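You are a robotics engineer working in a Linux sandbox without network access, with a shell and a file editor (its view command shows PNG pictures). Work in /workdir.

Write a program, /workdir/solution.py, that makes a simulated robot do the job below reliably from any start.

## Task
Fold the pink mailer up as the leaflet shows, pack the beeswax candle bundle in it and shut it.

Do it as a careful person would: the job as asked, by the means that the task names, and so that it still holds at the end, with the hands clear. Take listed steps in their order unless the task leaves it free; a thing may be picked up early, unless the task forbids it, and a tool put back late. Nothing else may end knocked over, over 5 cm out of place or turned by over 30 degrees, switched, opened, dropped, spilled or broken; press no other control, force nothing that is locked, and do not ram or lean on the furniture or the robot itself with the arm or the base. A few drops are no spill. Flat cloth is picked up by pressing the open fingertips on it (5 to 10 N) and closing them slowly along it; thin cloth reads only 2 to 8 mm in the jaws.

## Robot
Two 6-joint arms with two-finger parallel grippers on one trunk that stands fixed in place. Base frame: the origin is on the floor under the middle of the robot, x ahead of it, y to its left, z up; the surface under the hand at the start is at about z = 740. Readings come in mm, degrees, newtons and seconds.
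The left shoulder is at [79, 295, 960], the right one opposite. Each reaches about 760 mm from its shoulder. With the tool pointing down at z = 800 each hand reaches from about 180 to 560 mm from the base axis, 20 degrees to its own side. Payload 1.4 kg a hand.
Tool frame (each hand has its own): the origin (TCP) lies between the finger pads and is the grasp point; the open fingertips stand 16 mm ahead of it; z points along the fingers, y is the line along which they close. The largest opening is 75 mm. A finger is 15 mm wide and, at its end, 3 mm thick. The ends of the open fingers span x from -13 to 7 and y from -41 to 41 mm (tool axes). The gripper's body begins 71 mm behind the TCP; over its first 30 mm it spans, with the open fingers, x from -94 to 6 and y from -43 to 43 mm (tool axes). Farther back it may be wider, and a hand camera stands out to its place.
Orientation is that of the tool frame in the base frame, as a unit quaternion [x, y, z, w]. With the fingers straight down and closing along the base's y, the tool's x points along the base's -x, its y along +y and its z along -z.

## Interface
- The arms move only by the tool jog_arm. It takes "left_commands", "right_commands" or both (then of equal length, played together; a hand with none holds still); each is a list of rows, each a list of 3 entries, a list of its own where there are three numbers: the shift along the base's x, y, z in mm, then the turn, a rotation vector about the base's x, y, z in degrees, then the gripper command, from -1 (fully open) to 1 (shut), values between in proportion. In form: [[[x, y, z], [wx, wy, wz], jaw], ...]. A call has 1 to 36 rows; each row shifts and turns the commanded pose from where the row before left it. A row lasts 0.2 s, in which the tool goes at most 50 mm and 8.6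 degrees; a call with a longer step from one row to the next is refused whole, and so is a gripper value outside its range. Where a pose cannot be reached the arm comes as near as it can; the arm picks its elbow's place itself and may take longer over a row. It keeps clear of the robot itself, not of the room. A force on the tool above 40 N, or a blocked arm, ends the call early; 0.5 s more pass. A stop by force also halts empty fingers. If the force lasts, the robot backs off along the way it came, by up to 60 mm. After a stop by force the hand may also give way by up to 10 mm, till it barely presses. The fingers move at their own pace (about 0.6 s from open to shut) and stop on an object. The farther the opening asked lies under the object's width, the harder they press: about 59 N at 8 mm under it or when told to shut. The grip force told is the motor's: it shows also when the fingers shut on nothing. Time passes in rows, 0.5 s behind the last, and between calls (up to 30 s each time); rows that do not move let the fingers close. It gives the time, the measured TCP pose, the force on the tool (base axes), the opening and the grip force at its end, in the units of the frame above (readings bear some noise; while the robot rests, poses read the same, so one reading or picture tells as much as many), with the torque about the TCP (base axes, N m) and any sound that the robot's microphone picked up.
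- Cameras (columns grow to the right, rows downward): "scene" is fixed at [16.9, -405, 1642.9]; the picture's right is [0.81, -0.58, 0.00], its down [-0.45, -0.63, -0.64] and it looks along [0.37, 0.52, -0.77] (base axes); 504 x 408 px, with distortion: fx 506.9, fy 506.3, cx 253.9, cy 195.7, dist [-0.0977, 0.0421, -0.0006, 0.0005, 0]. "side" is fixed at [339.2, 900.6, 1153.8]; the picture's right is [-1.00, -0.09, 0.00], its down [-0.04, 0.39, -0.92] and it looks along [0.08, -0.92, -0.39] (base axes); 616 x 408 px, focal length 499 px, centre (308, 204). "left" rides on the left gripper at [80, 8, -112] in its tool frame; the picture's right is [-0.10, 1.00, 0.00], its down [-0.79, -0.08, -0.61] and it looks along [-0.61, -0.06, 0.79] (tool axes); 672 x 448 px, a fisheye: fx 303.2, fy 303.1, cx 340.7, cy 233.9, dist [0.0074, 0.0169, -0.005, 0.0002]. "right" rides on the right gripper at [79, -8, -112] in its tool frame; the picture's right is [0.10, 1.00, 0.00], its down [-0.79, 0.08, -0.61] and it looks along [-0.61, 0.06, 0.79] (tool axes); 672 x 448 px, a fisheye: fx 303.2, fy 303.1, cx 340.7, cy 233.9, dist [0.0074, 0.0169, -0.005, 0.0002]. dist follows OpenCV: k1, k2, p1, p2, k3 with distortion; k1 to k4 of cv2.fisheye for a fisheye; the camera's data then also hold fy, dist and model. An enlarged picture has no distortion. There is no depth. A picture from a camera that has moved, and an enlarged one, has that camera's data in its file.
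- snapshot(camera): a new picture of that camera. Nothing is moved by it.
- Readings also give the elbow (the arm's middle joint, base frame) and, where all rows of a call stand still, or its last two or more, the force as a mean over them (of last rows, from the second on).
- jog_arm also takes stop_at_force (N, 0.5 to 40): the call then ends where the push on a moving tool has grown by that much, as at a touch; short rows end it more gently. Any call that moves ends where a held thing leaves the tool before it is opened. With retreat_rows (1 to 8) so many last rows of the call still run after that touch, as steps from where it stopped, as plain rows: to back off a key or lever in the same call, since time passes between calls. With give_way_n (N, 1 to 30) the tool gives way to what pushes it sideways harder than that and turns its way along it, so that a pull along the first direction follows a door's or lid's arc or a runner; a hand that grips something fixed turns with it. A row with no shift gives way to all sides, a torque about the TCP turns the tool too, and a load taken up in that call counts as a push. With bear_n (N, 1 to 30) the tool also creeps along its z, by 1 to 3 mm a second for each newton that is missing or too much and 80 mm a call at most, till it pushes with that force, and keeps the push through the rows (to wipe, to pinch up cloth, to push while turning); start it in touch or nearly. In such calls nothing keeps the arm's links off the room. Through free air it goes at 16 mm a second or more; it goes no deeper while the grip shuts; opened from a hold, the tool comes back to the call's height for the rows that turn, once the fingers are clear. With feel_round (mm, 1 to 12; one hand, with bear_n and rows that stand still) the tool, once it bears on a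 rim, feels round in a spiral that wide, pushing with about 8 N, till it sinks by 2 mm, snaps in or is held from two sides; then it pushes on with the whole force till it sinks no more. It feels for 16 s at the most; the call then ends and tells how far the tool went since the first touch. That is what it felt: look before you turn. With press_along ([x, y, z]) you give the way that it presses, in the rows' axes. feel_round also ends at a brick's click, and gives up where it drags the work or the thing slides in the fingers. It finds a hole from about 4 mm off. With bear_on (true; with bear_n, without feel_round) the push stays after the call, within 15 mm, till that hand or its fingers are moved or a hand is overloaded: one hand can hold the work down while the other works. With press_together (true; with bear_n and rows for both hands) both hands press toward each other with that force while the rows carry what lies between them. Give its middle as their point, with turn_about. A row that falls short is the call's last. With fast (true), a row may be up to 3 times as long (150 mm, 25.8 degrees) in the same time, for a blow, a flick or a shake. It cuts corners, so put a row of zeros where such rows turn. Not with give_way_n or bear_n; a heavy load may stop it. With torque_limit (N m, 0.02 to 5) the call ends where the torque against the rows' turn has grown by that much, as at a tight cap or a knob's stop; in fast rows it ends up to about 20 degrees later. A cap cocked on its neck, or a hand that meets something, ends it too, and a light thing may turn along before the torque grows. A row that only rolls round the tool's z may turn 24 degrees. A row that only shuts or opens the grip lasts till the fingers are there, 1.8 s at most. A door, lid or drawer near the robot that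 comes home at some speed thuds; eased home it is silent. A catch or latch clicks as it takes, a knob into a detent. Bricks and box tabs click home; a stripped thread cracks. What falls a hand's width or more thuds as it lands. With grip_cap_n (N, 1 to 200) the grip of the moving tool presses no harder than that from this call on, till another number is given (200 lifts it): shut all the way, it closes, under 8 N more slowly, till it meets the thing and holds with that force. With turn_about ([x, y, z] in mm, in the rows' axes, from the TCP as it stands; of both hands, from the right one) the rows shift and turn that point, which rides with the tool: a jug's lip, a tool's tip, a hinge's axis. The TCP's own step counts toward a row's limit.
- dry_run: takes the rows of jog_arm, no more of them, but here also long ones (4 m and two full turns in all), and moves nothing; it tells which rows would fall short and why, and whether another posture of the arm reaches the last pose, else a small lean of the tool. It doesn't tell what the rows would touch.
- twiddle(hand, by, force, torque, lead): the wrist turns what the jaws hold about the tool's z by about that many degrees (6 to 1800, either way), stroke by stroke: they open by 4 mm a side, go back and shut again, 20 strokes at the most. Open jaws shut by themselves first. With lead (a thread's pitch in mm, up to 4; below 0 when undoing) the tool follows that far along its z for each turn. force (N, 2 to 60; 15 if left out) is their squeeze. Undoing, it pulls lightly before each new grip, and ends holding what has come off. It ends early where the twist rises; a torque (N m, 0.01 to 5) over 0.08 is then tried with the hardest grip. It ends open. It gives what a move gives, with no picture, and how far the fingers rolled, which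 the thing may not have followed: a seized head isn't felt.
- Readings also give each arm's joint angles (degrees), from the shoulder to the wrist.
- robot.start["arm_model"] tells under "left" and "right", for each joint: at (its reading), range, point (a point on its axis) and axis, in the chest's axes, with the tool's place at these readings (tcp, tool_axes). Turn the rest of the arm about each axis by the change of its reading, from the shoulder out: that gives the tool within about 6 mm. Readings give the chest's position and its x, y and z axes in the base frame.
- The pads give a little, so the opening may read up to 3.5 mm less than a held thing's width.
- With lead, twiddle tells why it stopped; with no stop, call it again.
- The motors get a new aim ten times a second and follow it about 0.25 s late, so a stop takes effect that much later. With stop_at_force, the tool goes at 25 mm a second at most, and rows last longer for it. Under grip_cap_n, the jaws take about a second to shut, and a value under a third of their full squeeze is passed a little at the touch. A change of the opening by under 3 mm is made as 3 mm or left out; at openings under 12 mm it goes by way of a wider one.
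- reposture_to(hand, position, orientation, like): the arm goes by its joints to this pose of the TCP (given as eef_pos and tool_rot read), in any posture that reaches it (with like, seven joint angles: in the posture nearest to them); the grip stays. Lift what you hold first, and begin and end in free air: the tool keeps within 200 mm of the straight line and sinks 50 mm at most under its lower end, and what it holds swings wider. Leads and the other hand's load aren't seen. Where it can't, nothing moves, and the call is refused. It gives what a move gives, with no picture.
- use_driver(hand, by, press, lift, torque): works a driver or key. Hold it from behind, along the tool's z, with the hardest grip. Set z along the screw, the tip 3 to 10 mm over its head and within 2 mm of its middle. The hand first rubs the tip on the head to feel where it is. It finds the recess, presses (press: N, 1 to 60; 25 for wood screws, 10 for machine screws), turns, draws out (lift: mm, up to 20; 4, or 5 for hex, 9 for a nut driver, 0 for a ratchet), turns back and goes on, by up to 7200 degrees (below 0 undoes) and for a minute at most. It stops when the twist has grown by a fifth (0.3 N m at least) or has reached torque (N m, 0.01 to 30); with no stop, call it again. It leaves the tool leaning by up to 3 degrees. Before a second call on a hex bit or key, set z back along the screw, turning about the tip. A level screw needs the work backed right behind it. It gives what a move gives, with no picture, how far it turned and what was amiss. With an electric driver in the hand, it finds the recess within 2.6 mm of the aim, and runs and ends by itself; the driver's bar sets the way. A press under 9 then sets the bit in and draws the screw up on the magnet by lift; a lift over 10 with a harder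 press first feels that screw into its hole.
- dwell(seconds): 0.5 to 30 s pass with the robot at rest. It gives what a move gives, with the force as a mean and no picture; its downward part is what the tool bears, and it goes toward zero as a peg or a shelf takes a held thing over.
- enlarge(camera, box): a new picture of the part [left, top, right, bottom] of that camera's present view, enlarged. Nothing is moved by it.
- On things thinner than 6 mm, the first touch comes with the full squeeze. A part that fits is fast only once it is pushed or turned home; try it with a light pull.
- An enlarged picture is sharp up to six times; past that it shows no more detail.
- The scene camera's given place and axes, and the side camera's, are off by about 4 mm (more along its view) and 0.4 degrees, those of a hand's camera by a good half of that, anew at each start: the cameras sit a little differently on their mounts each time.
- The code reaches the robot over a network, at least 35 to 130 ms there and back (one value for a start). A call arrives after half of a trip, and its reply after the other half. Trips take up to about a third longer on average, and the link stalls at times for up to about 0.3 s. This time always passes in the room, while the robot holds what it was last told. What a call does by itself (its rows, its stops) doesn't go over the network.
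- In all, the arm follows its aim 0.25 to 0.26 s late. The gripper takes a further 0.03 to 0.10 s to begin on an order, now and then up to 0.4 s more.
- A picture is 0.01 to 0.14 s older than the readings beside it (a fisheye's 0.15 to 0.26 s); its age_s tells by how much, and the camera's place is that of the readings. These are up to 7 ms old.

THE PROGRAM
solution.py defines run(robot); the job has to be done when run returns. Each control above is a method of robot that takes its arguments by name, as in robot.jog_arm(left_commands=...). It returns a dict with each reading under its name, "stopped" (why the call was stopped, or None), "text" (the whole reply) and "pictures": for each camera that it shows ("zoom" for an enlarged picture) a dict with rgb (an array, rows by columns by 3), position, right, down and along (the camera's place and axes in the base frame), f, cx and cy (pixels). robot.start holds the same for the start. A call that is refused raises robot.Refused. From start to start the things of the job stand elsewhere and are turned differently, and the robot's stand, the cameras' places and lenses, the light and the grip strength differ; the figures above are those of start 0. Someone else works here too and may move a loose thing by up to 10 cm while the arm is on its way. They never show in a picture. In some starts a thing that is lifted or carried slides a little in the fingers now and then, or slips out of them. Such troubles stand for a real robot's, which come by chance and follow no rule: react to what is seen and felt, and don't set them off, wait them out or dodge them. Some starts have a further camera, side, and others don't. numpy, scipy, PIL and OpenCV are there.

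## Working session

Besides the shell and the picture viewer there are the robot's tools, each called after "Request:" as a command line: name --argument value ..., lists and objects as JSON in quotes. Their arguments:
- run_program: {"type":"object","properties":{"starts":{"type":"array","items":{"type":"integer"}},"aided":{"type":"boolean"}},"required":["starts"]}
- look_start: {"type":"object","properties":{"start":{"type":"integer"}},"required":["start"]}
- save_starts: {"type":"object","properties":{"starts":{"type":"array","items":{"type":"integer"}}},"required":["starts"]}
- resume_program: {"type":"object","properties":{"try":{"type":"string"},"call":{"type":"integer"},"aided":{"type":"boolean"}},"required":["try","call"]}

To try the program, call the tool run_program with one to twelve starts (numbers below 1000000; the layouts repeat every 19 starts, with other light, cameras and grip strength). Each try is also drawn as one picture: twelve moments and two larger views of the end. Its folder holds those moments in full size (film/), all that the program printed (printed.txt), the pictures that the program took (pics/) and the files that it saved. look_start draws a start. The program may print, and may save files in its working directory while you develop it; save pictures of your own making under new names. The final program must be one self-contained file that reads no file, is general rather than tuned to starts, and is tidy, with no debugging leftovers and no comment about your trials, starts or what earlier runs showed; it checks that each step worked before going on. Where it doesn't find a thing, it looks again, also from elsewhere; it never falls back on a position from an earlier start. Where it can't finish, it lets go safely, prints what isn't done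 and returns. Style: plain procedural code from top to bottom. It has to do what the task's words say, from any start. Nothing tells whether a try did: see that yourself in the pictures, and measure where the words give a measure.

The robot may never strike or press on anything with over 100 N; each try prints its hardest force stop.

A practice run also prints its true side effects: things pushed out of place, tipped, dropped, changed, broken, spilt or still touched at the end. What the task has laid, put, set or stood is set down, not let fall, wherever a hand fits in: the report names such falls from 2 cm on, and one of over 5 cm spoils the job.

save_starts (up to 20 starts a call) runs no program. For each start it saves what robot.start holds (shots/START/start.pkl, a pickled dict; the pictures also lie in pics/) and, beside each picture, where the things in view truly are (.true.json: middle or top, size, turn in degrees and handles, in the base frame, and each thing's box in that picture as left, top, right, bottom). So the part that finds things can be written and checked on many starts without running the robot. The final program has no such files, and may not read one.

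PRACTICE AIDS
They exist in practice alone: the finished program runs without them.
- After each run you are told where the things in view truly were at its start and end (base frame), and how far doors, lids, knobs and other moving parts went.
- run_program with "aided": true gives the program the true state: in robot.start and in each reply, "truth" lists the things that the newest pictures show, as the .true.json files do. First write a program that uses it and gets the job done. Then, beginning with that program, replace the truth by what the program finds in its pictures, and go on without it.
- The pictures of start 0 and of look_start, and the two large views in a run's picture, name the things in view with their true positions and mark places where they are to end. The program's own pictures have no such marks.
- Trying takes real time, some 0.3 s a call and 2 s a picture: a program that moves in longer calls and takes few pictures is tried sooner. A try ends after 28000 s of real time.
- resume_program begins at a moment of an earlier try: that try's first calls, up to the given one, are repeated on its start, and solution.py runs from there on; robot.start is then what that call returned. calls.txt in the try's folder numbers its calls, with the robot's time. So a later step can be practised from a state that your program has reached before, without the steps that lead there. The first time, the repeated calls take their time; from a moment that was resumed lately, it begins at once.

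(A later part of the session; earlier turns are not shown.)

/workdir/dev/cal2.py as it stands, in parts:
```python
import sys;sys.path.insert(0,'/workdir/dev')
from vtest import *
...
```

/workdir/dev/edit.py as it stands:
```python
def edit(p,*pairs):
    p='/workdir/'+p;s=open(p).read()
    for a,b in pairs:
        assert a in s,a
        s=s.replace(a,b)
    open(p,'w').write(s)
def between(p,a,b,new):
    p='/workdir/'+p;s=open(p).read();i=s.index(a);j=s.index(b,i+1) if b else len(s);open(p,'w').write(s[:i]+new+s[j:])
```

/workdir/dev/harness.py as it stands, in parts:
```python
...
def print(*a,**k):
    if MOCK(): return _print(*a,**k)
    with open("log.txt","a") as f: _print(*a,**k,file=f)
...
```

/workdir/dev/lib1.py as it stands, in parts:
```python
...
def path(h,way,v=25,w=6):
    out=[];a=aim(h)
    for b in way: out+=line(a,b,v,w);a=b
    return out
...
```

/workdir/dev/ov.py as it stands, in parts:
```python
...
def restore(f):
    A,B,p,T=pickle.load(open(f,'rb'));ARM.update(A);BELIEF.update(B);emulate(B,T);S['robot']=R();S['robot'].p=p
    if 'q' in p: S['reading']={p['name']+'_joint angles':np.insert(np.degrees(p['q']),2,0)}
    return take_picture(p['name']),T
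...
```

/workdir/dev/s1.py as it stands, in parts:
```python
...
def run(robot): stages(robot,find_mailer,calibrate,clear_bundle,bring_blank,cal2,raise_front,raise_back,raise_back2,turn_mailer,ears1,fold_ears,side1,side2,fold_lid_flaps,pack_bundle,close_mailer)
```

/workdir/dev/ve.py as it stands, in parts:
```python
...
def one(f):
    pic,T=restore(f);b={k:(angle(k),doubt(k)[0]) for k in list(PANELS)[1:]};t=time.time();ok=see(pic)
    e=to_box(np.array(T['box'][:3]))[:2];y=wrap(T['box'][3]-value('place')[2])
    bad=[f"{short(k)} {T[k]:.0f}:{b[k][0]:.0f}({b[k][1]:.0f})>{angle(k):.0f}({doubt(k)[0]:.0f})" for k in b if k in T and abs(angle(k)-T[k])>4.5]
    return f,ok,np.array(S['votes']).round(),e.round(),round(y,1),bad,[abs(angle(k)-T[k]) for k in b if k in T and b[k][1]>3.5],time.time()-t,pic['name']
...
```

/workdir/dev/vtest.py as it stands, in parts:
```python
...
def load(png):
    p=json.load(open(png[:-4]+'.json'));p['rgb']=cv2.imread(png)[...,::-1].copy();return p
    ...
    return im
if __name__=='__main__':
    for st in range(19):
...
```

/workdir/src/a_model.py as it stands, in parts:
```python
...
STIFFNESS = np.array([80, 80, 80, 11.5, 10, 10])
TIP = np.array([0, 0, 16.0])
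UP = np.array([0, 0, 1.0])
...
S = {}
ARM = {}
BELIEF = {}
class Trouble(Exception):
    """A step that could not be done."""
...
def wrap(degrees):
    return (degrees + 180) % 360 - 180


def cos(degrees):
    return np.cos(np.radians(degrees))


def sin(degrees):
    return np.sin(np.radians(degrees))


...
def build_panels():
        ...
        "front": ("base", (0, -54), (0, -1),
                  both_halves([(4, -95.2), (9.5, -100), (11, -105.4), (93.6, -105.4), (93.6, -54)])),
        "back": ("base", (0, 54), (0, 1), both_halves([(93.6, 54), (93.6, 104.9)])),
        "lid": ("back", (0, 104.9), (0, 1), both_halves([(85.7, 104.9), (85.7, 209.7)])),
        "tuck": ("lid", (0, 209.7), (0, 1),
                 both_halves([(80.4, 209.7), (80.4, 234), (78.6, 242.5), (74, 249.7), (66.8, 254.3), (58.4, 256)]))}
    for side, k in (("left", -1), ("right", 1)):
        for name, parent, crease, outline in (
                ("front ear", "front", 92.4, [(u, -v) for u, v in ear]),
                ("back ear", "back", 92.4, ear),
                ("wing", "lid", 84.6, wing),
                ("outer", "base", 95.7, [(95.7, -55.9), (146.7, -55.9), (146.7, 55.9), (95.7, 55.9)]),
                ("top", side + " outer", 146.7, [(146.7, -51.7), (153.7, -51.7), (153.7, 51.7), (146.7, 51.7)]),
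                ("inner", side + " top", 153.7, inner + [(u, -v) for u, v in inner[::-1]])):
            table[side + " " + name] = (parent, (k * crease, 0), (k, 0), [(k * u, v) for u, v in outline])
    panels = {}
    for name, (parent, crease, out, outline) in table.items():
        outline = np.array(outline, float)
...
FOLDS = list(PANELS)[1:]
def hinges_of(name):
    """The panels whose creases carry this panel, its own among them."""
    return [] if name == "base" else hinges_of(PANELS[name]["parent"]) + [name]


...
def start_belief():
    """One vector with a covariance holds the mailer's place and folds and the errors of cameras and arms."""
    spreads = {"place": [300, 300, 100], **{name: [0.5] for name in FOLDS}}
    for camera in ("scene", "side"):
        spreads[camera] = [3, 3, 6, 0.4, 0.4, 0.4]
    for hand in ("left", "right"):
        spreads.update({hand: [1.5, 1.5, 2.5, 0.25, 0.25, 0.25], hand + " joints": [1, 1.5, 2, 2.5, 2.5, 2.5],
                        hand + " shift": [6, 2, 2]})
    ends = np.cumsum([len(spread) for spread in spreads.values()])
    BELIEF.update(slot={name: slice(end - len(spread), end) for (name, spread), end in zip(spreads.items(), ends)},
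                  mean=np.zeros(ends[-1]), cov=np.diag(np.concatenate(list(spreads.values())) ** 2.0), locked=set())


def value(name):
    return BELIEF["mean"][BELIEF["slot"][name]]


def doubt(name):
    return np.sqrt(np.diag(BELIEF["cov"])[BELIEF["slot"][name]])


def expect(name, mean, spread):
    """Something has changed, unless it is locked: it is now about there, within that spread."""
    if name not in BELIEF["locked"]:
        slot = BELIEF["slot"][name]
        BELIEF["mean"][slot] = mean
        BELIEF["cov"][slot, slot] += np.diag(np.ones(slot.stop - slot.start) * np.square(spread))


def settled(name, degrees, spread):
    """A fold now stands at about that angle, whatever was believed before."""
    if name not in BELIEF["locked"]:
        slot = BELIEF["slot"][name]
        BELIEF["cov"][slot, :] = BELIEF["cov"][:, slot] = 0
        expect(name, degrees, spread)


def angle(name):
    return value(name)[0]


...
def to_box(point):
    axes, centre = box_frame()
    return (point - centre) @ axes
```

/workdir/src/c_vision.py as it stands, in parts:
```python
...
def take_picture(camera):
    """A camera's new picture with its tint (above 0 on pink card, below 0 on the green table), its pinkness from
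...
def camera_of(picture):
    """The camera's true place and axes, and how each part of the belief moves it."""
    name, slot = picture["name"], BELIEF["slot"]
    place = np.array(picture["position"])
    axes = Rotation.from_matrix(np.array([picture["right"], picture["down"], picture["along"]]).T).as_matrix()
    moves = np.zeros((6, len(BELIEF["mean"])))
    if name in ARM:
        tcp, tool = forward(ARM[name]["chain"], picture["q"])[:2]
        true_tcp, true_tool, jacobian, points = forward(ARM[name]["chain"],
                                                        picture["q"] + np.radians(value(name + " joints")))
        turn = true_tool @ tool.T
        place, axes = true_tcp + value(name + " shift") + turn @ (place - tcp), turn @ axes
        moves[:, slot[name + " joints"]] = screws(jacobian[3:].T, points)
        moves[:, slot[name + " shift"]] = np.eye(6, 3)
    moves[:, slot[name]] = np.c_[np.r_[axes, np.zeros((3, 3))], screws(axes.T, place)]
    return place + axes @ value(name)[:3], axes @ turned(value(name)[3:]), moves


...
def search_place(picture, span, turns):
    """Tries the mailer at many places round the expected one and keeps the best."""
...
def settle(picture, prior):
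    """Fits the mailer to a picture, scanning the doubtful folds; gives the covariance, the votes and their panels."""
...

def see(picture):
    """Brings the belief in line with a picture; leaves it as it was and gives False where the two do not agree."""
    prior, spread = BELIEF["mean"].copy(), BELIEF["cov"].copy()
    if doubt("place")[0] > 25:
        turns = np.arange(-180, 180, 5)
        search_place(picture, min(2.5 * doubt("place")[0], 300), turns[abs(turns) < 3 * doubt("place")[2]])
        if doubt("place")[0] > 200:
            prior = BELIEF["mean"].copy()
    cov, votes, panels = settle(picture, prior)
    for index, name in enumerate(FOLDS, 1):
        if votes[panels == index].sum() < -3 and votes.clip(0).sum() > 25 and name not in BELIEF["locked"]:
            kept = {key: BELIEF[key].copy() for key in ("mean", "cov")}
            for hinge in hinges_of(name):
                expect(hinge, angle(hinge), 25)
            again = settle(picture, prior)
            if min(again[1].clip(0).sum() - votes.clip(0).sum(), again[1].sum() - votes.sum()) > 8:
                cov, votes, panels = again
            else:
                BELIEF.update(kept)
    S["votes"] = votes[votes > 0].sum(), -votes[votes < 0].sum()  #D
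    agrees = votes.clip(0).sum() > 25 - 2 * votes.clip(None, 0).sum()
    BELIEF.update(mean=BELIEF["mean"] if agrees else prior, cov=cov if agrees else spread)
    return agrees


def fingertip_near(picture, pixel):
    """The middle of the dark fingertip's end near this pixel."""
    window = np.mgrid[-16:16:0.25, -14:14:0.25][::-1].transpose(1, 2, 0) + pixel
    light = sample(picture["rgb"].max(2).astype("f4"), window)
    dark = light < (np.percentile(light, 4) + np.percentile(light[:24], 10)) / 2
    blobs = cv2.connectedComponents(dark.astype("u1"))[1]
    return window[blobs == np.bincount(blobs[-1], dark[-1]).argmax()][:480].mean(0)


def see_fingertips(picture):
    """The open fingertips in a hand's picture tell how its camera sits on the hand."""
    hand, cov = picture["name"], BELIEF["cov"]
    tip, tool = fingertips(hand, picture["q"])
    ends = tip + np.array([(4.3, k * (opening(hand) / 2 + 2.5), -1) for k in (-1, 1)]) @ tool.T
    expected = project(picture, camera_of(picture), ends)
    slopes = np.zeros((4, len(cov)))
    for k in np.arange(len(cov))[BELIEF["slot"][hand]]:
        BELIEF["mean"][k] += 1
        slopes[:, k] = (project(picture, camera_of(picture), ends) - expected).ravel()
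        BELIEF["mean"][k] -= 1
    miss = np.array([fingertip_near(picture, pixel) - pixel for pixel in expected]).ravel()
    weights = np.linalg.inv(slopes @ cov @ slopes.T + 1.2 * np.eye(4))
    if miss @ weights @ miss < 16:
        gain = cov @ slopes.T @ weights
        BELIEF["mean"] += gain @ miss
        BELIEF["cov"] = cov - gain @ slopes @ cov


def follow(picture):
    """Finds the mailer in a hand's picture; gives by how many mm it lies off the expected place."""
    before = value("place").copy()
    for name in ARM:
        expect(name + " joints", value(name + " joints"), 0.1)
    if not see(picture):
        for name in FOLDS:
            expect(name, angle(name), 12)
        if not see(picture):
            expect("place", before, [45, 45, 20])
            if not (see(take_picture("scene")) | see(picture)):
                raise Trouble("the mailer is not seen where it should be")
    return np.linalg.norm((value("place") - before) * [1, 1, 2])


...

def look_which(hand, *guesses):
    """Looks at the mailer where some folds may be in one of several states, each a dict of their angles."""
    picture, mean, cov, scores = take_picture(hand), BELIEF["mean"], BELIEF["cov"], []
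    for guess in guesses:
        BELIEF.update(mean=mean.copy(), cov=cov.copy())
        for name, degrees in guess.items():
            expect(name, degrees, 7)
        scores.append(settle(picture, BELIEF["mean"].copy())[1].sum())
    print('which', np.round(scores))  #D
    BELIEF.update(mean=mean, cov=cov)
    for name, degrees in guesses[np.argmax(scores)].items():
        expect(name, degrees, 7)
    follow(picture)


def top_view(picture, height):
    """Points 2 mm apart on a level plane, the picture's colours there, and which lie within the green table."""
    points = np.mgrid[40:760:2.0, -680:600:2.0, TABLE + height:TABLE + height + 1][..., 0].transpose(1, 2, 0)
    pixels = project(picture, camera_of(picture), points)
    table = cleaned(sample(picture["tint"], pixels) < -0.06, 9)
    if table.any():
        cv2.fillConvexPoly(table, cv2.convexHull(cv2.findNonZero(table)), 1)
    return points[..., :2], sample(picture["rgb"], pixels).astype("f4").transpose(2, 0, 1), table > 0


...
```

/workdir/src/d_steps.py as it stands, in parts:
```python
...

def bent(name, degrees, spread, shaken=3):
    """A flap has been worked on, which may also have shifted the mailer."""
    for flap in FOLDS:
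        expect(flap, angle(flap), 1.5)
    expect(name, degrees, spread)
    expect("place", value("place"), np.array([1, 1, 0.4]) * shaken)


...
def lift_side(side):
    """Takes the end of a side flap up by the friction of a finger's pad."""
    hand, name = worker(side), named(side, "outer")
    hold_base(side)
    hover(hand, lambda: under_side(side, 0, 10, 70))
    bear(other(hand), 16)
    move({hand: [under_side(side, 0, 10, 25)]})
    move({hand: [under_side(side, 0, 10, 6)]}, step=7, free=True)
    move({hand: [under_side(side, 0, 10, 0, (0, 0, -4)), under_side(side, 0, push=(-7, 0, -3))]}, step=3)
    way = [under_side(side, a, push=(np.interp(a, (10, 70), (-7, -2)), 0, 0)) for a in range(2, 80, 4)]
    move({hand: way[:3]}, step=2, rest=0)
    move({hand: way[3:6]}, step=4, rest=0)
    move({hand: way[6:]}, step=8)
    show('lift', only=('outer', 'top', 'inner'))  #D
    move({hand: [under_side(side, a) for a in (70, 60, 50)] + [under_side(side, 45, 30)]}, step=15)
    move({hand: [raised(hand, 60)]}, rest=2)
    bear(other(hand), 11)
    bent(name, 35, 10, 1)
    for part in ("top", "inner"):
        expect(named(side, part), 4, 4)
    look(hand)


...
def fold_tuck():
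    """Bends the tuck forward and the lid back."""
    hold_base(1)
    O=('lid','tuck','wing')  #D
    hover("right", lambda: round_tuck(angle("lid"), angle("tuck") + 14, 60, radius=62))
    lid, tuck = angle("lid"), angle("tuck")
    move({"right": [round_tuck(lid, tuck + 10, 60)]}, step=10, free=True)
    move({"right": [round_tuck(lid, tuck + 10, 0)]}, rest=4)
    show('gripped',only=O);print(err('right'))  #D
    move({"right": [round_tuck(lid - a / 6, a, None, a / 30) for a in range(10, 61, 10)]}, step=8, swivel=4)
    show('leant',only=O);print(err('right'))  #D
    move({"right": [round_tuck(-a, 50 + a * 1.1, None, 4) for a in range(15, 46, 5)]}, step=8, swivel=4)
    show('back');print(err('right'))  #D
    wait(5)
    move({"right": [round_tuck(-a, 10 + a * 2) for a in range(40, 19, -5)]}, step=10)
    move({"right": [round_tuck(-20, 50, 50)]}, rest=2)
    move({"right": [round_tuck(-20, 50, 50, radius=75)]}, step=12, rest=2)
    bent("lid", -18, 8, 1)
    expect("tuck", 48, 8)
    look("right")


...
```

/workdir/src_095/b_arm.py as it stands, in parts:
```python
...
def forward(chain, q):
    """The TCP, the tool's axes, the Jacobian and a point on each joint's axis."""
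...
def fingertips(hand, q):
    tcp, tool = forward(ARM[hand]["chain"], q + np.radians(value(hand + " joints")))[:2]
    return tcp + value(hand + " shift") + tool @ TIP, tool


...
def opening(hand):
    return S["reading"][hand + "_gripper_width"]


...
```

```bash
cd /workdir
cat > dev/events.py <<'E'
# events.py srcdir run... : turns dumped looks into (picture, truth, changes of belief made by the deeds) lists
import sys,pickle,glob,numpy as np
exec(''.join(open(f).read() for f in sorted(glob.glob(sys.argv[1]+'/[a-c]_*.py'))))
from multiprocessing import Pool
class R:
    def snapshot(s,camera): return dict(pictures={camera:s.p})
def one(d):
    ev=[];post=None;last=None
    for f in sorted(glob.glob(d+'/see_*.pkl')):
        A,B,p,T=pickle.load(open(f,'rb'));ARM.update(A);BELIEF.update(B);S['robot']=R();S['robot'].p=p
        if 'q' in p: S['reading']={p['name']+'_joint angles':np.insert(np.degrees(p['q']),2,0)}
        again=last is not None and (np.array_equal(last,p['rgb']) or p['name']=='scene')
        if not again:
            last=p['rgb'];ch={}
            for k in ['place']+FOLDS:
                s=B['slot'][k];v=np.diag(B['cov'])[s]
                if post is None: ch[k]=(B['mean'][s].copy(),0*v);continue
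                dv=v-np.diag(post[1])[s];moved=abs(B['mean'][s]-post[0][s]).max()>1e-6
                ch[k]=(B['mean'][s].copy() if moved else None,np.sqrt(np.maximum(dv,0)))
            ev.append((f,ch,[abs(B['mean'][B['slot'][h]]-post[0][B['slot'][h]]).max()>1e-9 for h in ARM] if post else [0,0]))
        see(take_picture(p['name']));post=BELIEF['mean'].copy(),BELIEF['cov'].copy()
    pickle.dump(ev,open(d+'/events.pkl','wb'));return d,len(ev)
if __name__=='__main__':
    with Pool(2) as p: print(p.map(one,sys.argv[2:]))
E
(OMP_NUM_THREADS=1 python3 dev/events.py src_095 runs/095_start{0,1,2,7,9,13,14,17} > /tmp/events.log 2>&1 &)
cat > /tmp/e2.py <<'E'
import sys;sys.path.insert(0,'dev');from edit import *
edit('src/a_model.py',
('''    spreads = {"place": [300, 300, 100], **{name: [0.5] for name in FOLDS}}''',
 '''    spreads = {"place": [300, 300, 100], "play": PLAY, **{name: [0.5] for name in FOLDS}}'''),
('''TIP = np''','''PLAY = [0.1, 0.12, 0.15, 0.3, 0.3, 0.3]
TIP = np'''),
('''"""A fold now stands at about that angle, whatever was believed before."""''','''"""Something is now about there, whatever was believed before."""'''),
('def settled(name, degrees, spread)','def settled(name, mean, spread)'),('        expect(name, degrees, spread)','        expect(name, mean, spread)'))
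edit('src/c_vision.py',
('''        true_tcp, true_tool, jacobian, points = forward(ARM[name]["chain"],
                                                        picture["q"] + np.radians(value(name + " joints")))
''','''        true_q = picture["q"] + np.radians(value(name + " joints") + value("play"))
        true_tcp, true_tool, jacobian, points = forward(ARM[name]["chain"], true_q)
'''),
('''        moves[:, slot[name + " joints"]] = screws''','''        moves[:, slot[name + " joints"]] = moves[:, slot["play"]] = screws'''),
('''    tip, tool = fingertips(hand, picture["q"])
''','''    tip, tool = fingertips(hand, picture["q"] + np.radians(value("play")))
'''))
between('src/c_vision.py','def see(picture):','def fingertip_near','''def fit_mailer(picture):
    """Brings the belief in line with a picture, trying again on panels that it speaks against; gives the votes."""
    prior = BELIEF["mean"].copy()
    if doubt("place")[0] > 25:
        turns = np.arange(-180, 180, 5)
        search_place(picture, min(2.5 * doubt("place")[0], 300), turns[abs(turns) < 3 * doubt("place")[2]])
        if doubt("place")[0] > 200:
            prior = BELIEF["mean"].copy()
    cov, votes, panels = settle(picture, prior)
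    for index, name in enumerate(FOLDS, 1):
        if votes[panels == index].sum() < -3 and votes.clip(0).sum() > 25 and name not in BELIEF["locked"]:
            kept = {key: BELIEF[key].copy() for key in ("mean", "cov")}
            for hinge in hinges_of(name):
                expect(hinge, angle(hinge), 25)
            again = settle(picture, prior)
            if min(again[1].clip(0).sum() - votes.clip(0).sum(), again[1].sum() - votes.sum()) > 8:
                cov, votes, panels = again
            else:
                BELIEF.update(kept)
    BELIEF["cov"] = cov
    return votes.clip(0).sum(), -votes.clip(None, 0).sum()


def shaken(shift, bend=0):
    """The mailer may have been shifted by about so many mm, and its folds bent by about so many degrees."""
    expect("place", value("place"), np.array([1, 1, 0.4]) * shift)
    for name in FOLDS:
        expect(name, angle(name), bend)


def see(picture, guesses=({},), shakes=((0, 0), (10, 0), (10, 15), (45, 4))):
    """Fits the mailer to a picture under each guess at some folds, with ever more doubt till the two agree well.

    It keeps the best fit; where none will do, it leaves the belief as it was and gives False.
    """
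    mean, cov = BELIEF["mean"], BELIEF["cov"]
    best = dict(score=-np.inf, close=False, mean=mean, cov=cov)
    for level, shake in enumerate(shakes):
        for guess in guesses:
            BELIEF.update(mean=mean.copy(), cov=cov.copy())
            settled("play", 0, PLAY)
            for name, degrees in guess.items():
                settled(name, degrees, 7)
            shaken(*shake)
            pro, contra = fit_mailer(picture)
            score = pro - 1.5 * contra - 10 * level
            S.setdefault("fits", []).append((level, round(pro), round(contra)))  #D
            if pro > 25 + 2 * contra and score > best["score"]:
                best = dict(BELIEF, score=score, close=contra < 2 + pro / 7)
                S["votes"] = pro, contra, level  #D
        if best["close"]:
            break
    BELIEF.update(mean=best["mean"], cov=best["cov"])
    return best["score"] > -np.inf


''')
between('src/c_vision.py','def follow(picture):','def top_view','''def follow(picture, guesses=({},)):
    """Finds the mailer in a hand's picture; gives by how many mm it lies off the expected place."""
    before = value("place").copy()
    if not see(picture, guesses):
        if not see(take_picture("scene"), guesses, [(45, 0)]):
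            raise Trouble("the mailer is not seen where it should be")
        see(picture, guesses)
    return np.linalg.norm((value("place") - before) * [1, 1, 2])


def look(hand, *guesses):
    """Looks at the mailer with a hand's camera; each guess is a dict of angles that some folds may have."""
    shaken(2, 0.5)
    return follow(take_picture(hand), guesses or [{}])


''')
edit('src/d_steps.py',
('''def bent(name, degrees, spread, shaken=3):''','''def bent(name, degrees, spread, shift=4):'''),
('''    for flap in FOLDS:
        expect(flap, angle(flap), 1.5)
    expect(name, degrees, spread)
    expect("place", value("place"), np.array([1, 1, 0.4]) * shaken)
''','''    shaken(shift, 1.5)
    expect(name, degrees, spread)
'''))
s=open('src/d_steps.py').read().replace('look_which(','look(').replace(', 5, 1)',', 5)').replace(', 10, 1)',', 10)').replace(', 4, 1)',', 4)').replace(', 4, 2)',', 4)').replace('-18, 8, 1)','-18, 8, 8)');open('src/d_steps.py','w').write(s)
E
python3 /tmp/e2.py; diff src_095/d_steps.py src/d_steps.py | grep '^>' | cut -c1-150
cat > dev/replay.py <<'E'
# replay.py run... : feeds the dumped looks and the deeds' changes to the present filter
import sys;sys.path.insert(0,'/workdir/dev')
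from vtest import *
from multiprocessing import Pool
def short(k): return 'lid' if k=='lid' else ''.join(w[0] for w in k.split())+('' if ' ' in k else k[1])
def one(d):
    start_belief();S['robot']=R();out=[];E=[];FE=[];t=time.time();lv=[]
    for i,(f,ch,tips) in enumerate(pickle.load(open(d+'/events.pkl','rb'))):
        A,B,p,T=pickle.load(open(f,'rb'));ARM.update(A);S['robot'].p=p;h=p['name']
        if 'q' in p: S['reading']={h+'_joint angles':np.insert(np.degrees(p['q']),2,0),h+'_gripper_width':75.1}
        pic=take_picture(h)
        for k,(m,sd) in ch.items():
            if k=='place' and 0<sd[0]<4: sd=np.array([4,4,1.6])
            expect(k,value(k) if m is None else m,sd)
        for s in('left','right'):
            if T.get(s+' top',0)>81 and T.get(s+' outer',0)>87 and 88<T.get(s+' inner',0)<99:
                for k,v in{s+' outer':89.5,s+' top':85.5,s+' inner':94.5,s+' front ear':89.5,s+' back ear':89.5,'front':89,'back':89}.items(): settled(k,v,.7);BELIEF['locked'].add(k)
        if any(tips): see_fingertips(pic)
        elif i: shaken(2,.5)
        b={k:(angle(k),doubt(k)[0]) for k in FOLDS};S['fits']=[];S['votes']=(0,0,9)
        pickle.dump((ARM,BELIEF,p,T),open(f.replace('see_','re_'),'wb'))
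        ok=see(pic);e=to_box(np.array(T['box'][:3]))[:2];y=wrap(T['box'][3]-value('place')[2]);E.append(np.linalg.norm(e));lv.append(S['votes'][2])
        bad=[f"{short(k)} {T[k]:.0f}:{b[k][0]:.0f}({b[k][1]:.0f})>{angle(k):.0f}({doubt(k)[0]:.0f})" for k in b if k in T and abs(angle(k)-T[k])>7 and 'ear' not in k]
        FE+=[abs(angle(k)-T[k]) for k in b if k in T and b[k][1]>3.5]
        if not ok or bad or abs(e).max()>7 or abs(y)>2.5 or len(S['fits'])>1: out.append(f"  {f[-7:-4]}{h[0]} {'' if ok else 'FAIL'} {S['fits']} {e.round()} {y:.1f} {'; '.join(bad)}".replace(', ',','))
    FE=np.array(FE)
    return '\n'.join([f"{d} looks {len(E)} place err {np.median(E):.1f}/{np.percentile(E,95):.1f} folds>5 {(FE>5).sum()} >10 {(FE>10).sum()} of {len(FE)} levels {np.bincount(lv)} {time.time()-t:.0f}s"]+out)
if __name__=='__main__':
    with Pool(2) as p:
        for r in p.imap(one,sys.argv[1:]): print(r,flush=True)
E
sleep 200; cat /tmp/events.log
```

```text
> def bent(name, degrees, spread, shift=4):
>     shaken(shift, 1.5)
>     bent(wall, angle(wall) - 5, 5)
>     look(hand, *({name: degrees} for degrees in (86, 60, 30, 0)))
>     bent(name, 35, 10)
>     bent(wall, 87, 4)
>     bent("back", max(angle("back"), 84), 4)
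>     look(hand, *(side_folds(side, *state) for state in ((90, 77, 102, 90, 90), (55, 55, 65), (60, 10, 5))))
>     bent("lid", angle("lid"), 4)
>     look(hand, *({name: degrees} for degrees in (88, 62, 35, 8)))
>     bent("lid", -18, 8, 8)
```

```bash
cd /workdir; sed -i 's/        for k,(m,sd) in ch.items():/        for k,(m,sd) in ({} if any(tips) else ch).items():/' dev/replay.py; sleep 100; cat /tmp/events.log; ls runs/095_start0/ runs/095_start0/pics | head -30 | tr '\n' ' '; grep -n -i snapshot runs/095_start0/calls.txt | sed -n '9,16p'
```

```text
runs/095_start0/: calls.txt ck_bring_blank.pkl ck_cal2.pkl ck_calibrate.pkl ck_clear_bundle.pkl ck_close_mailer.pkl ck_ears1.pkl ck_find_mailer.pkl ck_fold_ears.pkl ck_fold_lid_flaps.pkl ck_pack_bundle.pkl ck_raise_back.pkl ck_raise_back2.pkl ck_raise_front.pkl ck_side1.pkl ck_side2.pkl ck_turn_mailer.pkl events.pkl film film.png log.txt ph_lid.png pics printed.txt see_001.pkl see_002.pkl see_003.pkl see_004.pkl see_005.pkl 19:19 35.6 s snapshot
21:21 40.4 s snapshot
23:23 43.9 s snapshot
34:34 67.3 s snapshot
52:52 97.2 s snapshot
54:54 100.0 s snapshot
58:58 108.5 s snapshot
72:72 127.5 s snapshot
```

```bash
cd /workdir; for s in 0 1 2 4 7 9 13 15 17; do echo "$s: $(grep -E '^bundle \[|^packed' runs/095_start$s/log.txt | sed -e 's/np.float64//g; s/array//g' | sed -E 's/([0-9]+\.[0-9])[0-9]+/\1/g' | tr '\n' ';' | sed 's/bundle//g; s/True//g')"; done; cat /tmp/events.log
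```

```text
0:  [309.5 -60. ] -157  (310.0, -59.0, 757.0, -157.0); [ 399. -347.] 180  (394.0, -351.0, 757.0, 180.0);packed (([-3.4,  3.7]), (89.4), np._) [ 9.7  6.1 20. ];
1:  [ 241.4 -104.2] 128  (247.0, -105.0, 757.0, -52.0); [ 391.8 -340.6] -179  (397.0, -348.0, 757.0, -1.0);packed (([-4.9,  3.3]), (89.1), np._) [ 0.3 11.2 20. ];
2:  [ 287.8 -228.7] -173  (300.0, -224.0, 757.0, 7.0); [ 386.7 -342. ] -179  (400.0, -345.0, 757.0, 1.0);packed (([7.8, 2.7]), (87.7), np._) [10.8 14.7 20. ];
4:  [371.4 -48.4] 156  (375.0, -53.0, 757.0, -25.0); [ 386.  -350.8] -180  (395.0, -359.0, 757.0, -1.0);packed (([ 0.9, -1.2]), (87.4), np._) [ 9.8 -2.2 20. ];
7:  [ 375.4 -262.9] -168  (368.0, -263.0, 757.0, -169.0); [ 387.  -343.4] 180  (385.0, -348.0, 757.0, 179.0);packed (([-57.8,  -1.5]), (-141.9), np.False_) [13.1 11.5 20. ];
9:  [ 330.5 -239.6] 155  (338.0, -238.0, 757.0, -25.0); [ 384.  -347.6] 179  (399.0, -344.0, 757.0, 0.0);packed (([-61.3,  -5.1]), (-166.7), np.False_) [ 5.   0.9 20. ];
13:  [ 501.2 -158.8] -156  (503.0, -161.0, 757.0, 23.0); [ 475.1 -198.3] -159  (472.0, -200.0, 757.0, 21.0); [ 391.2 -348.5] -179  (388.0, -353.0, 757.0, 0.0);packed (([ 5.9, 11.7]), (87.9), np._) [11.3 12.9 20. ];
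15:  [ 231.  -290.2] 159  (242.0, -292.0, 757.0, 159.0); [ 396.9 -351.4] 180  (401.0, -355.0, 757.0, 179.0);packed (([-58.8,   1.4]), (-152.3), np.False_) [12.4 12.7 20. ];
17:  [439.5 -94.8] -164  (433.0, -94.0, 757.0, -164.0); [ 397.6 -340.9] -180  (388.0, -350.0, 757.0, 180.0);packed (([0.3, 3.5]), (88.3), np._) [17.5  6.7 20. ];
```

```bash
cd /workdir; python3 - <<'E'
import pickle,glob,numpy as np
for f in sorted(glob.glob(f'runs/095_start*/ck_pack_bundle.pkl')):
    n,name,A,B,S=pickle.load(open(f,'rb'));T=S['true'];a=np.radians(T['box'][3]);d=np.array(T['bundle'][:2])-T['box'][:2]
    print(f.split('/')[1][9:],(d@[[np.cos(a),-np.sin(a)],[np.sin(a),np.cos(a)]]).round(),(T['bundle'][3]-T['box'][3])%360, np.round(np.array(T['box'][:2])-B['mean'][:2]))
E
cat /tmp/events.log; python3 -c "
import json;print([t for t in json.load(open('/workdir/shots/0/pics/000_scene.true.json'))['things'] if 'bundle' in t['name']])"
```

```text
0 [5. 2.] 359.0 [ 4. -5.]
1 [3. 3.] 182.0 [8. 3.]
13 [ 8. 12.] 180.0 [ 1. -4.]
14 [11.  4.] 359.0 [1. 0.]
15 [8. 3.] 358.0 [10. -4.]
17 [9. 2.] 0.0 [ 5. -9.]
2 [14.  6.] 185.0 [9. 3.]
4 [7. 1.] 182.0 [-4. -3.]
7 [8. 5.] 358.0 [ 7. -5.]
9 [4. 2.] 182.0 [-1. -1.]
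[{'name': 'beeswax candle bundle', 'centre': [310.0, -59.0, 757.0], 'size': [142.0, 51.0, 34.0], 'yaw': -157.0, 'tilt': 0, 'foot_top_z': [740.0, 774.0], 'box': [242, 272, 300, 342]}]
```

```bash
cd /workdir; sleep 60; cat /tmp/events.log; time OMP_NUM_THREADS=1 python3 dev/replay.py runs/095_start{1,2,7,13} | cut -c1-210
```

```text
runs/095_start1 looks 93 place err 2.7/5.6 folds>5 14 >10 2 of 329 levels [93] 111s
  074r  [(0,222,12)] [ 2. -2.] -0.2 tu -4:-11(1)>-12(1)
  075r  [(0,156,9)] [ 1. -4.] -0.2 tu -4:-12(2)>-12(2); rt 71:77(8)>80(8)
  079l  [(0,282,19)] [ 2. -4.] -0.5 lt 11:6(5)>2(4)
  094r  [(0,115,13)] [ 7. -5.] -0.8 
runs/095_start2 looks 132 place err 3.5/5.5 folds>5 451 >10 330 of 764 levels [126   1   5] 428s
  004l  [(0,175,29),(1,175,29),(2,175,10)] [ 2. -1.] 0.3 
  017l  [(0,142,1)] [-3. -2.] 0.2 rt -0:-7(7)>-7(7)
  018l  [(0,146,1)] [-2.  2.] -0.2 lt -0:-7(7)>-7(7); rt -0:-7(7)>-8(7)
  019l  [(0,126,1)] [-2.  3.] -0.3 lt -0:-7(7)>-8(6); rt -0:-8(7)>-9(7)
  020l  [(0,140,2)] [-1.  3.] -0.2 lt 0:-8(6)>-8(6); rt -0:-9(7)>-9(6)
  021l  [(0,155,11)] [-1.  2.] -0.2 lt 0:-8(6)>-7(6); rt -0:-9(6)>-9(6)
  022l  [(0,131,7)] [-1.  2.] -0.2 lt 0:-7(6)>-33(17); li -0:4(6)>-27(18); rt -0:-9(6)>-9(6)
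  023l  [(0,148,4)] [-1.  2.] -0.2 lt 0:-33(17)>-33(17); li -0:-27(18)>-27(18); rt -0:-9(6)>-9(6)
  024r  [(0,161,1)] [-1.  2.] -0.3 lt 0:-33(17)>-32(17); li -0:-27(18)>-27(18); rt -0:-9(6)>-9(5); ri -0:6(6)>7(6)
  025r  [(0,199,14)] [-1.  2.] -0.3 lt 0:-32(17)>9(13); li 0:-27(18)>-9(12); rt -0:-9(5)>-10(5); ri -0:7(6)>8(5)
  026r  [(0,174,3)] [-1.  3.] -0.3 lt 0:9(13)>-12(17); li 0:-9(12)>-47(17); rt -0:-10(5)>-10(5); ri -0:8(5)>8(5)
  027r  [(0,167,1)] [-1.  3.] -0.3 lt 0:-12(17)>-13(17); li 0:-47(17)>-47(17); rt -0:-10(5)>-10(5); ri -0:8(5)>8(5)
  028l  [(0,121,2)] [0. 3.] -0.1 lt 0:-13(17)>-13(17); li 0:-47(17)>-47(17); rt -0:-10(5)>-11(5); ri -0:8(5)>9(5)
  029l  [(0,110,1)] [2. 4.] 0.8 lt 0:-13(17)>-13(17); li 0:-47(17)>-47(17); rt -0:-11(5)>-11(5); ri -0:9(5)>9(5)
  030l  [(0,120,5)] [2. 4.] 0.9 lt 0:-13(17)>-13(17); li 0:-47(17)>-47(17); rt -0:-11(5)>-11(5); ri -0:9(5)>9(5)
  031l  [(0,105,1)] [2. 5.] 0.3 lt 0:-13(17)>-13(17); li 0:-47(17)>-47(17); rt -0:-11(5)>-12(5); ri -0:9(5)>9(5)
  032l  [(0,121,1)] [2. 4.] 0.4 lt 0:-13(17)>-13(17); li 0:-47(17)>-47(17); rt -0:-12(5)>-12(5); ri -0:9(5)>9(5)
  033l  [(0,80,0)] [2. 4.] 0.1 lt -0:-13(18)>-13(18); li 0:-47(17)>-47(17); rt -0:-12(5)>-12(5); ri -0:9(6)>9(5)
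  034l  [(0,120,5)] [2. 3.] 0.1 lt -0:-13(18)>-13(18); li 0:-47(17)>-47(17); rt -0:-12(5)>-12(5); ri -0:9(5)>9(5)
  035l  [(0,105,2)] [1. 3.] 0.8 lt 0:-13(18)>-13(18); li 0:-47(17)>-47(17); rt 0:-12(5)>-12(5); ri 0:9(6)>10(5)
  036l  [(0,123,11)] [1. 2.] 0.9 lt 0:-13(18)>-11(17); li 0:-47(17)>-48(17); rt 0:-12(5)>-11(5); ri 0:10(5)>10(5)
  037l  [(0,105,2)] [2. 0.] 0.1 lt 0:-11(17)>-11(17); li 0:-48(17)>-48(17); rt 0:-11(5)>-11(5); ri 0:10(5)>11(5)
  038l  [(0,131,11)] [1. 0.] 0.2 lt 0:-11(17)>-11(17); li 0:-48(17)>-48(17); rt 0:-11(5)>-11(5); ri 0:11(5)>10(5)
  039l  [(0,112,2)] [ 1. -0.] -0.2 lt 0:-11(18)>-11(18); li 0:-48(17)>-48(17); rt 0:-11(5)>-10(4); ri 0:10(5)>10(5)
  040r  [(0,123,3)] [ 1. -1.] -0.2 lt 0:-11(18)>-11(18); li 0:-48(17)>-48(17); rt 0:-10(5)>-11(4); ri 0:10(5)>10(5)
  041l  [(0,96,13)] [1. 0.] -0.1 lt 0:-11(18)>-11(18); li 0:-48(17)>-48(17); rt 0:-11(4)>-10(4); ri 0:10(5)>10(5)
  042r  [(0,204,4)] [2. 1.] 0.0 lt 0:-11(18)>-11(18); li 0:-48(17)>-48(17); rt 0:-10(4)>-11(4); ri 0:10(5)>10(4)
  043l  [(0,130,3)] [-0.  5.] 0.4 lt 0:-11(18)>-11(18); li 0:-48(17)>-48(17); rt 1:-11(5)>-10(5); ri 0:10(5)>10(5)
  044r  [(0,203,3)] [1. 0.] 0.4 lt 0:-11(18)>-11(18); li 0:-48(17)>-48(17); rt 1:-10(5)>-10(5); ri 1:10(5)>10(5)
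  045l  [(0,107,3)] [ 1. -0.] 0.2 lt 0:-11(18)>-11(18); li 0:-48(17)>-48(17); rt 1:-10(5)>-10(4); ri 1:10(5)>10(5)
  046l  [(0,145,15)] [2. 1.] 0.3 lt 0:-11(18)>-11(18); li 0:-48(17)>-48(17); rt 1:-10(5)>-9(5); ri 1:10(5)>10(5)
  047l  [(0,78,3)] [1. 2.] 0.3 lt 0:-11(18)>-11(18); li 0:-48(17)>-48(17); rt 1:-9(5)>-9(5); ri 1:10(5)>10(5)
  048l  [(0,114,23),(1,113,23),(2,113,27),(3,118,22)] [-3.  3.] 0.9 lt 0:-11(18)>-11(18); li 0:-48(17)>-48(17); rt 1:-9(5)>-9(5); ri 1:10(5)>10(5)
  049r  [(0,144,7)] [-1.  1.] 0.7 lt 0:-11(18)>14(14); li 0:-48(17)>-23(14); rt 1:-9(5)>-9(5); ri 1:10(5)>10(5)
  050l  [(0,67,2)] [-3.  2.] 0.6 lt 0:14(14)>13(11); li 0:-23(15)>-20(11); rt 1:-9(5)>-9(5); ri 1:10(5)>10(5)
  051l  [(0,150,15)] [-1.  2.] 0.7 lt 0:13(11)>13(9); li 0:-20(11)>-19(9); rt 1:-9(5)>-9(5); ri 1:10(5)>10(5)
  052l  [(0,234,9)] [-1.  2.] 0.5 lt 0:13(9)>13(8); li 0:-19(9)>-17(8); rt 1:-9(5)>-9(5); ri 1:10(5)>10(5)
  053l  [(0,174,24)] [-2.  1.] 0.5 lt 0:13(8)>13(8); li 0:-17(8)>-17(8); rt 1:-9(5)>-9(5); ri 1:10(5)>10(5)
  054l  [(0,213,7)] [-3.  0.] 0.7 lt 0:13(8)>13(8); li 0:-17(8)>-17(8); rt 1:-9(5)>-9(5); ri 1:10(5)>11(5)
  055r  [(0,78,2)] [-2.  1.] 0.9 lt 0:13(8)>13(8); li 0:-17(8)>-17(8); rt 1:-9(5)>-10(5); ri 1:11(5)>12(5)
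  056r  [(0,148,5)] [-4.  0.] 0.9 lt 0:13(8)>13(8); li 0:-17(8)>-17(8); rt 1:-10(5)>-9(5); ri 1:12(5)>12(5)
  057r  [(0,122,16)] [-7. -3.] 1.3 lt 0:13(8)>13(8); li 0:-17(8)>-17(8); rt 1:-9(5)>-10(5); ri 1:12(5)>12(5)
  058r  [(0,116,5)] [-6. -0.] 0.9 lt 0:13(8)>13(8); li 0:-17(8)>-17(8); rt 1:-10(5)>-10(5); ri 1:12(5)>12(5)
  059r  [(0,225,3)] [-5.  1.] 0.7 lt 0:13(8)>13(8); li 0:-17(8)>-17(8); rt 1:-10(5)>-9(4); ri 1:12(5)>12(5)
  060r  [(0,149,6)] [-5.  1.] 0.5 lt 0:13(8)>13(8); li 0:-17(8)>-17(8); rt 1:-9(5)>-8(5); ri 1:12(5)>12(5)
  061r  [(0,221,9)] [-3.  2.] 0.5 lt 0:13(8)>13(8); li 0:-17(8)>-17(8); rt 1:-8(5)>-8(4); ri 1:12(5)>12(5)
  062r  [(0,243,12)] [-5.  2.] 0.6 lt 0:13(8)>13(8); li 0:-17(8)>-17(8); rt 1:-8(5)>-8(5); ri 1:12(5)>12(5)
  063r  [(0,146,8)] [-4.  3.] 0.7 lt 0:13(8)>13(8); li 0:-17(8)>-17(8); rt 1:-8(5)>-10(4); ri 1:12(5)>12(5)
  064r  [(0,139,11)] [-5.  2.] 0.6 lt 0:13(8)>13(8); li 0:-17(8)>-17(8); rt 1:-10(5)>-10(5); ri 1:12(5)>12(5)
  065r  [(0,137,9)] [-4.  1.] 0.6 lt 0:13(8)>13(8); li 0:-17(8)>-17(8); rt 1:-10(5)>-10(4); ri 1:12(5)>12(5)
  066r  [(0,147,22)] [-5.  2.] 0.6 lt 0:13(9)>13(9); li 0:-17(9)>-17(9); rw 1:6(8)>10(1); rt 1:-10(5)>-9(5); ri 1:12(5)>13(5)
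  067r  [(0,134,10)] [-5.  1.] 0.6 lt 0:13(9)>13(9); li 0:-17(9)>-17(9); rw 1:10(1)>9(1); rt 1:-9(5)>-9(5); ri 1:13(5)>13(5)
  068r  [(0,145,22)] [-5.  2.] 0.6 lt 0:13(9)>13(9); li 0:-17(9)>-17(9); rw 1:9(8)>12(1); rt 1:-9(5)>-9(5); ri 1:13(5)>13(5)
  069r  [(0,133,11)] [-5.  1.] 0.6 lt 0:13(9)>13(9); li 0:-17(9)>-17(9); rw 1:12(1)>11(1); rt 1:-9(5)>-9(5); ri 1:13(5)>13(5)
  070r  [(0,145,22)] [-5.  1.] 0.6 lid 4:11(2)>12(1); lt 0:13(9)>13(9); li 0:-17(9)>-17(9); rw 1:11(8)>13(1); rt 1:-9(5)>-9(5); ri 1:13(5)>14(5)
  071r  [(0,141,25),(1,140,24),(2,134,19),(3,135,14)] [-5.  1.] 0.7 lid 4:12(1)>12(1); lt 0:13(9)>13(9); li 0:-17(9)>-17(9); rw 1:13(1)>13(1); rt 1:-9(5)>-9(5); ri 1:14(5)>14(5)
  072r  [(0,137,9)] [-4.  2.] 0.5 lt 0:13(9)>13(9); li 0:-17(9)>-17(9); rt 1:-9(5)>-9(5); ri 1:14(5)>14(5)
  073r  [(0,140,10)] [-4.  1.] 0.6 lt 0:13(9)>13(9); li 0:-17(9)>-17(9); rt 1:-9(5)>-10(5); ri 1:14(5)>14(5)
  074r  [(0,139,8)] [-5.  2.] 0.6 lt 0:13(9)>13(9); li 0:-17(9)>-17(9); rt 1:-10(5)>-10(5); ri 1:14(5)>14(5)
  075r  [(0,134,10)] [-2.  4.] 0.6 lt 0:13(9)>13(9); li 0:-17(9)>-17(9); rt 1:-10(5)>-10(5); ri 1:14(5)>15(5)
  076r  [(0,145,22)] [-5.  3.] 0.7 lid 4:10(2)>12(1); lt 0:13(9)>13(9); li 0:-17(9)>-17(9); rw 1:5(8)>12(1); rt 1:-10(5)>-10(5); ri 1:15(5)>14(5)
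  077r  [(0,141,23),(1,141,23),(2,136,14),(3,135,10)] [-5.  2.] 0.7 lid 4:12(1)>13(1); lt 0:13(9)>13(9); li 0:-17(9)>-17(9); rw 1:12(1)>13(1); rt 1:-10(5)>-10(5); ri 1:14(5)>14(5)
  078r  [(0,135,10)] [-5.  2.] 0.6 lid 4:13(2)>12(2); lt 0:13(9)>13(9); li 0:-17(9)>-17(9); rt 1:-10(5)>-10(5); ri 1:14(5)>15(5)
  079r  [(0,138,12)] [-3.  3.] 0.6 lid 4:12(2)>12(1); lt 0:13(9)>13(9); li 0:-17(10)>-17(10); rt 1:-10(5)>-10(5); ri 1:15(5)>15(5)
  080r  [(0,145,22)] [-5.  2.] 0.7 lid 4:12(2)>13(1); lt 0:13(10)>13(10); li 0:-17(10)>-17(10); rw 1:7(8)>13(1); rt 1:-10(5)>-10(5); ri 1:15(5)>14(5)
  081r  [(0,141,23),(1,141,23),(2,136,19),(3,137,16)] [-5.  2.] 0.8 lid 4:13(1)>14(1); lt 0:13(10)>13(10); li 0:-17(10)>-17(10); rw 1:13(1)>14(1); rt 1:-10(5)>-11(5); ri 1:14(5)>15(5)
  082r  [(0,137,11)] [-5.  2.] 0.7 lid 4:14(2)>13(2); lt 0:13(10)>13(10); li 0:-17(10)>-17(10); rt 1:-11(5)>-11(5); ri 1:15(5)>15(5)
  083r  [(0,149,20)] [-3.  3.] 0.8 ba 87:81(1)>80(1); lid 4:13(2)>14(1); lt 0:13(10)>13(10); li 0:-17(10)>-17(10); rt 1:-11(5)>-11(5); ri 1:15(5)>15(5)
  084r  [(0,147,20)] [-4.  2.] 0.8 ba 87:87(4)>79(1); lid 4:14(2)>15(1); lt 0:13(10)>13(10); li 0:-17(10)>-17(10); rw 1:7(8)>14(1); rt 1:-11(5)>-11(5); ri 1:15(5)>15(5)
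  085r  [(0,147,22)] [-4.  2.] 0.9 ba 87:79(1)>79(1); lid 4:15(1)>16(1); lt 0:13(10)>13(10); li 0:-17(10)>-17(10); rw 1:14(1)>13(1); rt 1:-11(5)>-11(5); ri 1:15(5)>15(5)
  086r  [(0,135,14)] [-5.  2.] 0.8 ba 87:87(4)>79(1); lid 4:16(2)>16(2); lt 0:13(10)>13(10); li 0:-17(10)>-17(10); rt 1:-11(5)>-11(5); ri 1:15(5)>15(5)
  087r  [(0,135,16)] [-4.  2.] 0.8 ba 87:79(1)>79(1); lid 4:16(2)>16(2); lt 0:13(10)>13(10); li 0:-17(10)>-17(10); rt 1:-11(5)>-11(4); ri 1:15(5)>15(5)
  088r  [(0,135,15)] [-5.  3.] -0.3 ba 87:87(4)>80(1); lid 4:16(2)>14(2); lt 0:13(10)>13(10); li 0:-17(10)>-17(10); rt 1:-11(5)>-11(5); ri 1:15(5)>15(5)
  089r  [(0,138,16)] [-2.  4.] -0.2 ba 87:80(2)>80(1); lid 4:14(2)>14(1); lt 0:13(10)>13(10); li 0:-17(10)>-17(10); rt 1:-11(5)>-11(4); ri 1:15(5)>15(5)
  090r  [(0,136,14)] [-5.  3.] -0.2 lid 4:14(2)>13(2); lt 0:13(10)>13(10); li 0:-17(10)>-17(10); rt 1:-11(5)>-11(5); ri 1:15(5)>15(5)
  091r  [(0,286,24)] [-3.  3.] -0.5 lt 0:13(10)>11(9); li 0:-17(10)>-18(10); rt 1:-11(5)>-12(4); ri 1:15(5)>16(4)
  092r  [(0,296,27)] [-5.  0.] 0.0 lt 0:11(9)>12(9); li 0:-18(10)>-18(9); rt 15:4(6)>7(5)
  093r  [(0,247,34)] [-5.  1.] -0.1 lt 0:12(9)>11(8); li 0:-18(9)>-17(9); rt 15:7(5)>7(4)
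  094r  [(0,155,8)] [-4.  1.] -0.1 lt 0:11(8)>11(8); li 0:-17(9)>-17(9); rt 70:77(8)>81(8); ri 108:102(8)>101(8)
  095r  [(0,95,19),(1,95,19),(2,105,11)] [-5.  3.] 0.3 lt 0:11(8)>11(17); li 0:-17(9)>-17(17); rt 70:81(8)>83(12)
  096r  [(0,126,20),(1,126,20),(2,152,13)] [-5.  2.] 0.1 lt 0:11(17)>11(23); li -0:-17(17)>-17(23); rt 70:83(12)>83(16)
  097l  [(0,270,32)] [-3. -1.] 0.5 lt 0:11(23)>16(14); li -0:-17(23)>-15(15); rt 70:83(34)>56(6); ri 107:103(34)>130(26)
  098r  [(0,135,25),(1,135,25),(2,159,25),(3,134,24)] [-4.  2.] 0.5 ba 92:92(1)>84(1); lid 6:5(2)>17(2); lt 0:16(14)>15(20); li -0:-15(15)>-17(20); ro 90:85(1)>56(1); rt 70:56(6)>57(15); ri 107:130(26)>129(14)
  099l  [(0,81,3)] [-5.  0.] 0.8 ba 92:84(2)>84(1); lid 6:17(2)>16(2); lt 0:15(20)>15(20); li -0:-17(20)>-16(20); rt 70:57(15)>46(5); ri 107:129(14)>134(12)
  100l  [(0,124,3)] [-5.  3.] 0.6 lt 0:15(20)>15(20); li -0:-16(20)>-17(20); rt 70:46(5)>45(4); ri 107:134(12)>135(11)
  101l  [(0,128,10)] [-5.  2.] 0.8 lt 0:15(20)>14(20); li -0:-17(20)>-18(20); rt 70:45(4)>45(3); ri 107:135(11)>139(11)
  102r  [(0,236,17)] [-3.  2.] 0.8 lt 0:14(20)>11(15); li -0:-18(20)>-12(15); rt 70:45(3)>43(3); ri 107:139(11)>139(10)
  103r  [(0,95,22),(1,97,21),(2,98,7)] [-5. -1.] 0.4 lt 0:11(15)>11(21); li -0:-12(15)>-13(21); rt 70:77(8)>93(14); ri 109:102(12)>102(19)
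  104r  [(0,226,15)] [-4.  2.] 0.8 lt 0:11(21)>11(21); li -0:-13(21)>-12(21); rt 70:93(14)>87(11); ri 109:102(19)>102(11)
  105r  [(0,238,8)] [-3.  3.] 0.8 li -0:-12(21)>-22(20); rt 70:87(11)>83(10)
  106r  [(0,236,28)] [-1.  2.] 0.5 lt 0:-1(19)>-9(17); li -0:-22(20)>-27(19); rt 70:83(10)>81(10)
  107r  [(0,105,23),(1,105,23),(2,102,8),(3,106,23)] [-5.  0.] 0.1 lt 0:-9(17)>-9(17); li -0:-27(19)>-27(19); rt 70:77(12)>86(11); ri 109:102(12)>96(12)
  108r  [(0,235,17)] [-3.  1.] 0.7 lt 0:-9(17)>-9(17); li -0:-27(19)>-27(19); rt 70:86(11)>85(10)
  109r  [(0,242,7)] [-3.  2.] 0.7 li -0:-27(19)>-35(15); rt 70:85(10)>82(9)
  110r  [(0,237,30)] [-1.  1.] 0.3 lt 0:-4(16)>-8(14); li -0:-35(15)>-30(14); rt 70:82(9)>81(9)
  111r  [(0,113,23),(1,112,22),(2,100,9),(3,111,23)] [-4.  0.] 0.0 lt 0:-8(14)>-8(14); li -0:-30(14)>-30(14); rt 78:77(11)>86(10)
  112r  [(0,103,25),(1,103,25),(2,115,21),(3,113,22)] [-3.  2.] 0.2 lo 1:3(2)>10(2); li -0:-30(14)>-24(14)
  113l  [(0,281,33)] [-2.  0.] 0.2 lo 1:10(2)>10(2); li -0:-24(14)>-22(13)
  114l  [(0,278,32)] [-1. -1.] -0.1 lt 16:4(14)>8(9)
  115l  [(0,258,39),(1,258,39),(2,255,41),(3,258,42)] [0. 1.] 0.1 
  116l  [(0,148,10)] [-3.  1.] -0.0 lt 70:77(9)>83(8); li 108:102(9)>101(8)
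  117l  [(0,236,14)] [-2.  0.] -0.2 lt 70:83(8)>84(7)
  118l  [(0,155,11)] [-2.  1.] 0.0 lt 70:77(10)>82(10); li 108:102(10)>100(10)
  119l  [(0,232,22)] [-3.  0.] -0.1 lt 70:82(10)>85(8)
  123l  [(0,109,17)] [-2. -1.] 0.3 lw 87:62(7)>66(1)
  124l  [(0,162,24)] [-4.  1.] 0.6 lw 87:66(1)>66(1)
  125r  [(0,135,15)] [-3.  2.] 0.9 lw 87:66(1)>66(1)
  126r  [(0,158,10)] [-3.  0.] 0.6 lw 87:66(2)>66(2)
  127l  [(0,113,25),(1,113,25),(2,114,22),(3,113,26)] [-4.  0.] 0.5 lw 87:66(2)>66(2)
  130r  [(0,177,28),(1,198,25)] [-2.  1.] 1.0 
runs/095_start7 looks 102 place err 3.5/5.5 folds>5 27 >10 2 of 356 levels [102] 96s
  001s  [(0,206,1)] [  2. -12.] -0.0 
  019l  [(0,178,6)] [-1. -2.] -0.3 fr 39:25(2)>28(2)
  046l  [(0,110,23),(1,110,23),(2,109,25),(3,110,24)] [ 1. -2.] -0.6 
  080r  [(0,300,22)] [ 2. -4.] -0.5 rt 17:4(6)>8(5); ri 1:4(7)>9(5)
  081r  [(0,282,22)] [ 1. -2.] -0.7 rt 17:8(5)>9(4)
  101r  [(0,113,10)] [-9.  1.] -0.2 
runs/095_start13 looks 88 place err 5.7/7.6 folds>5 4 >10 2 of 221 levels [88] 61s
  001s  [(0,251,1)] [ 9. -8.] -0.1 
  011r  [(0,132,13)] [ 5. -8.] -0.4 
  048l  [(0,108,24),(1,108,24),(2,101,28),(3,109,23)] [ 1. -2.] 0.0 
  071l  [(0,150,9)] [ 5. -8.] -0.2 
  077r  [(0,143,15)] [ 3. -8.] -0.0 
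  088l  [(0,85,19),(1,84,20),(2,85,20),(3,86,20)] [-0. -2.] -2.2 
real	7m9.322s
user	7m47.055s
sys	0m3.523s
```

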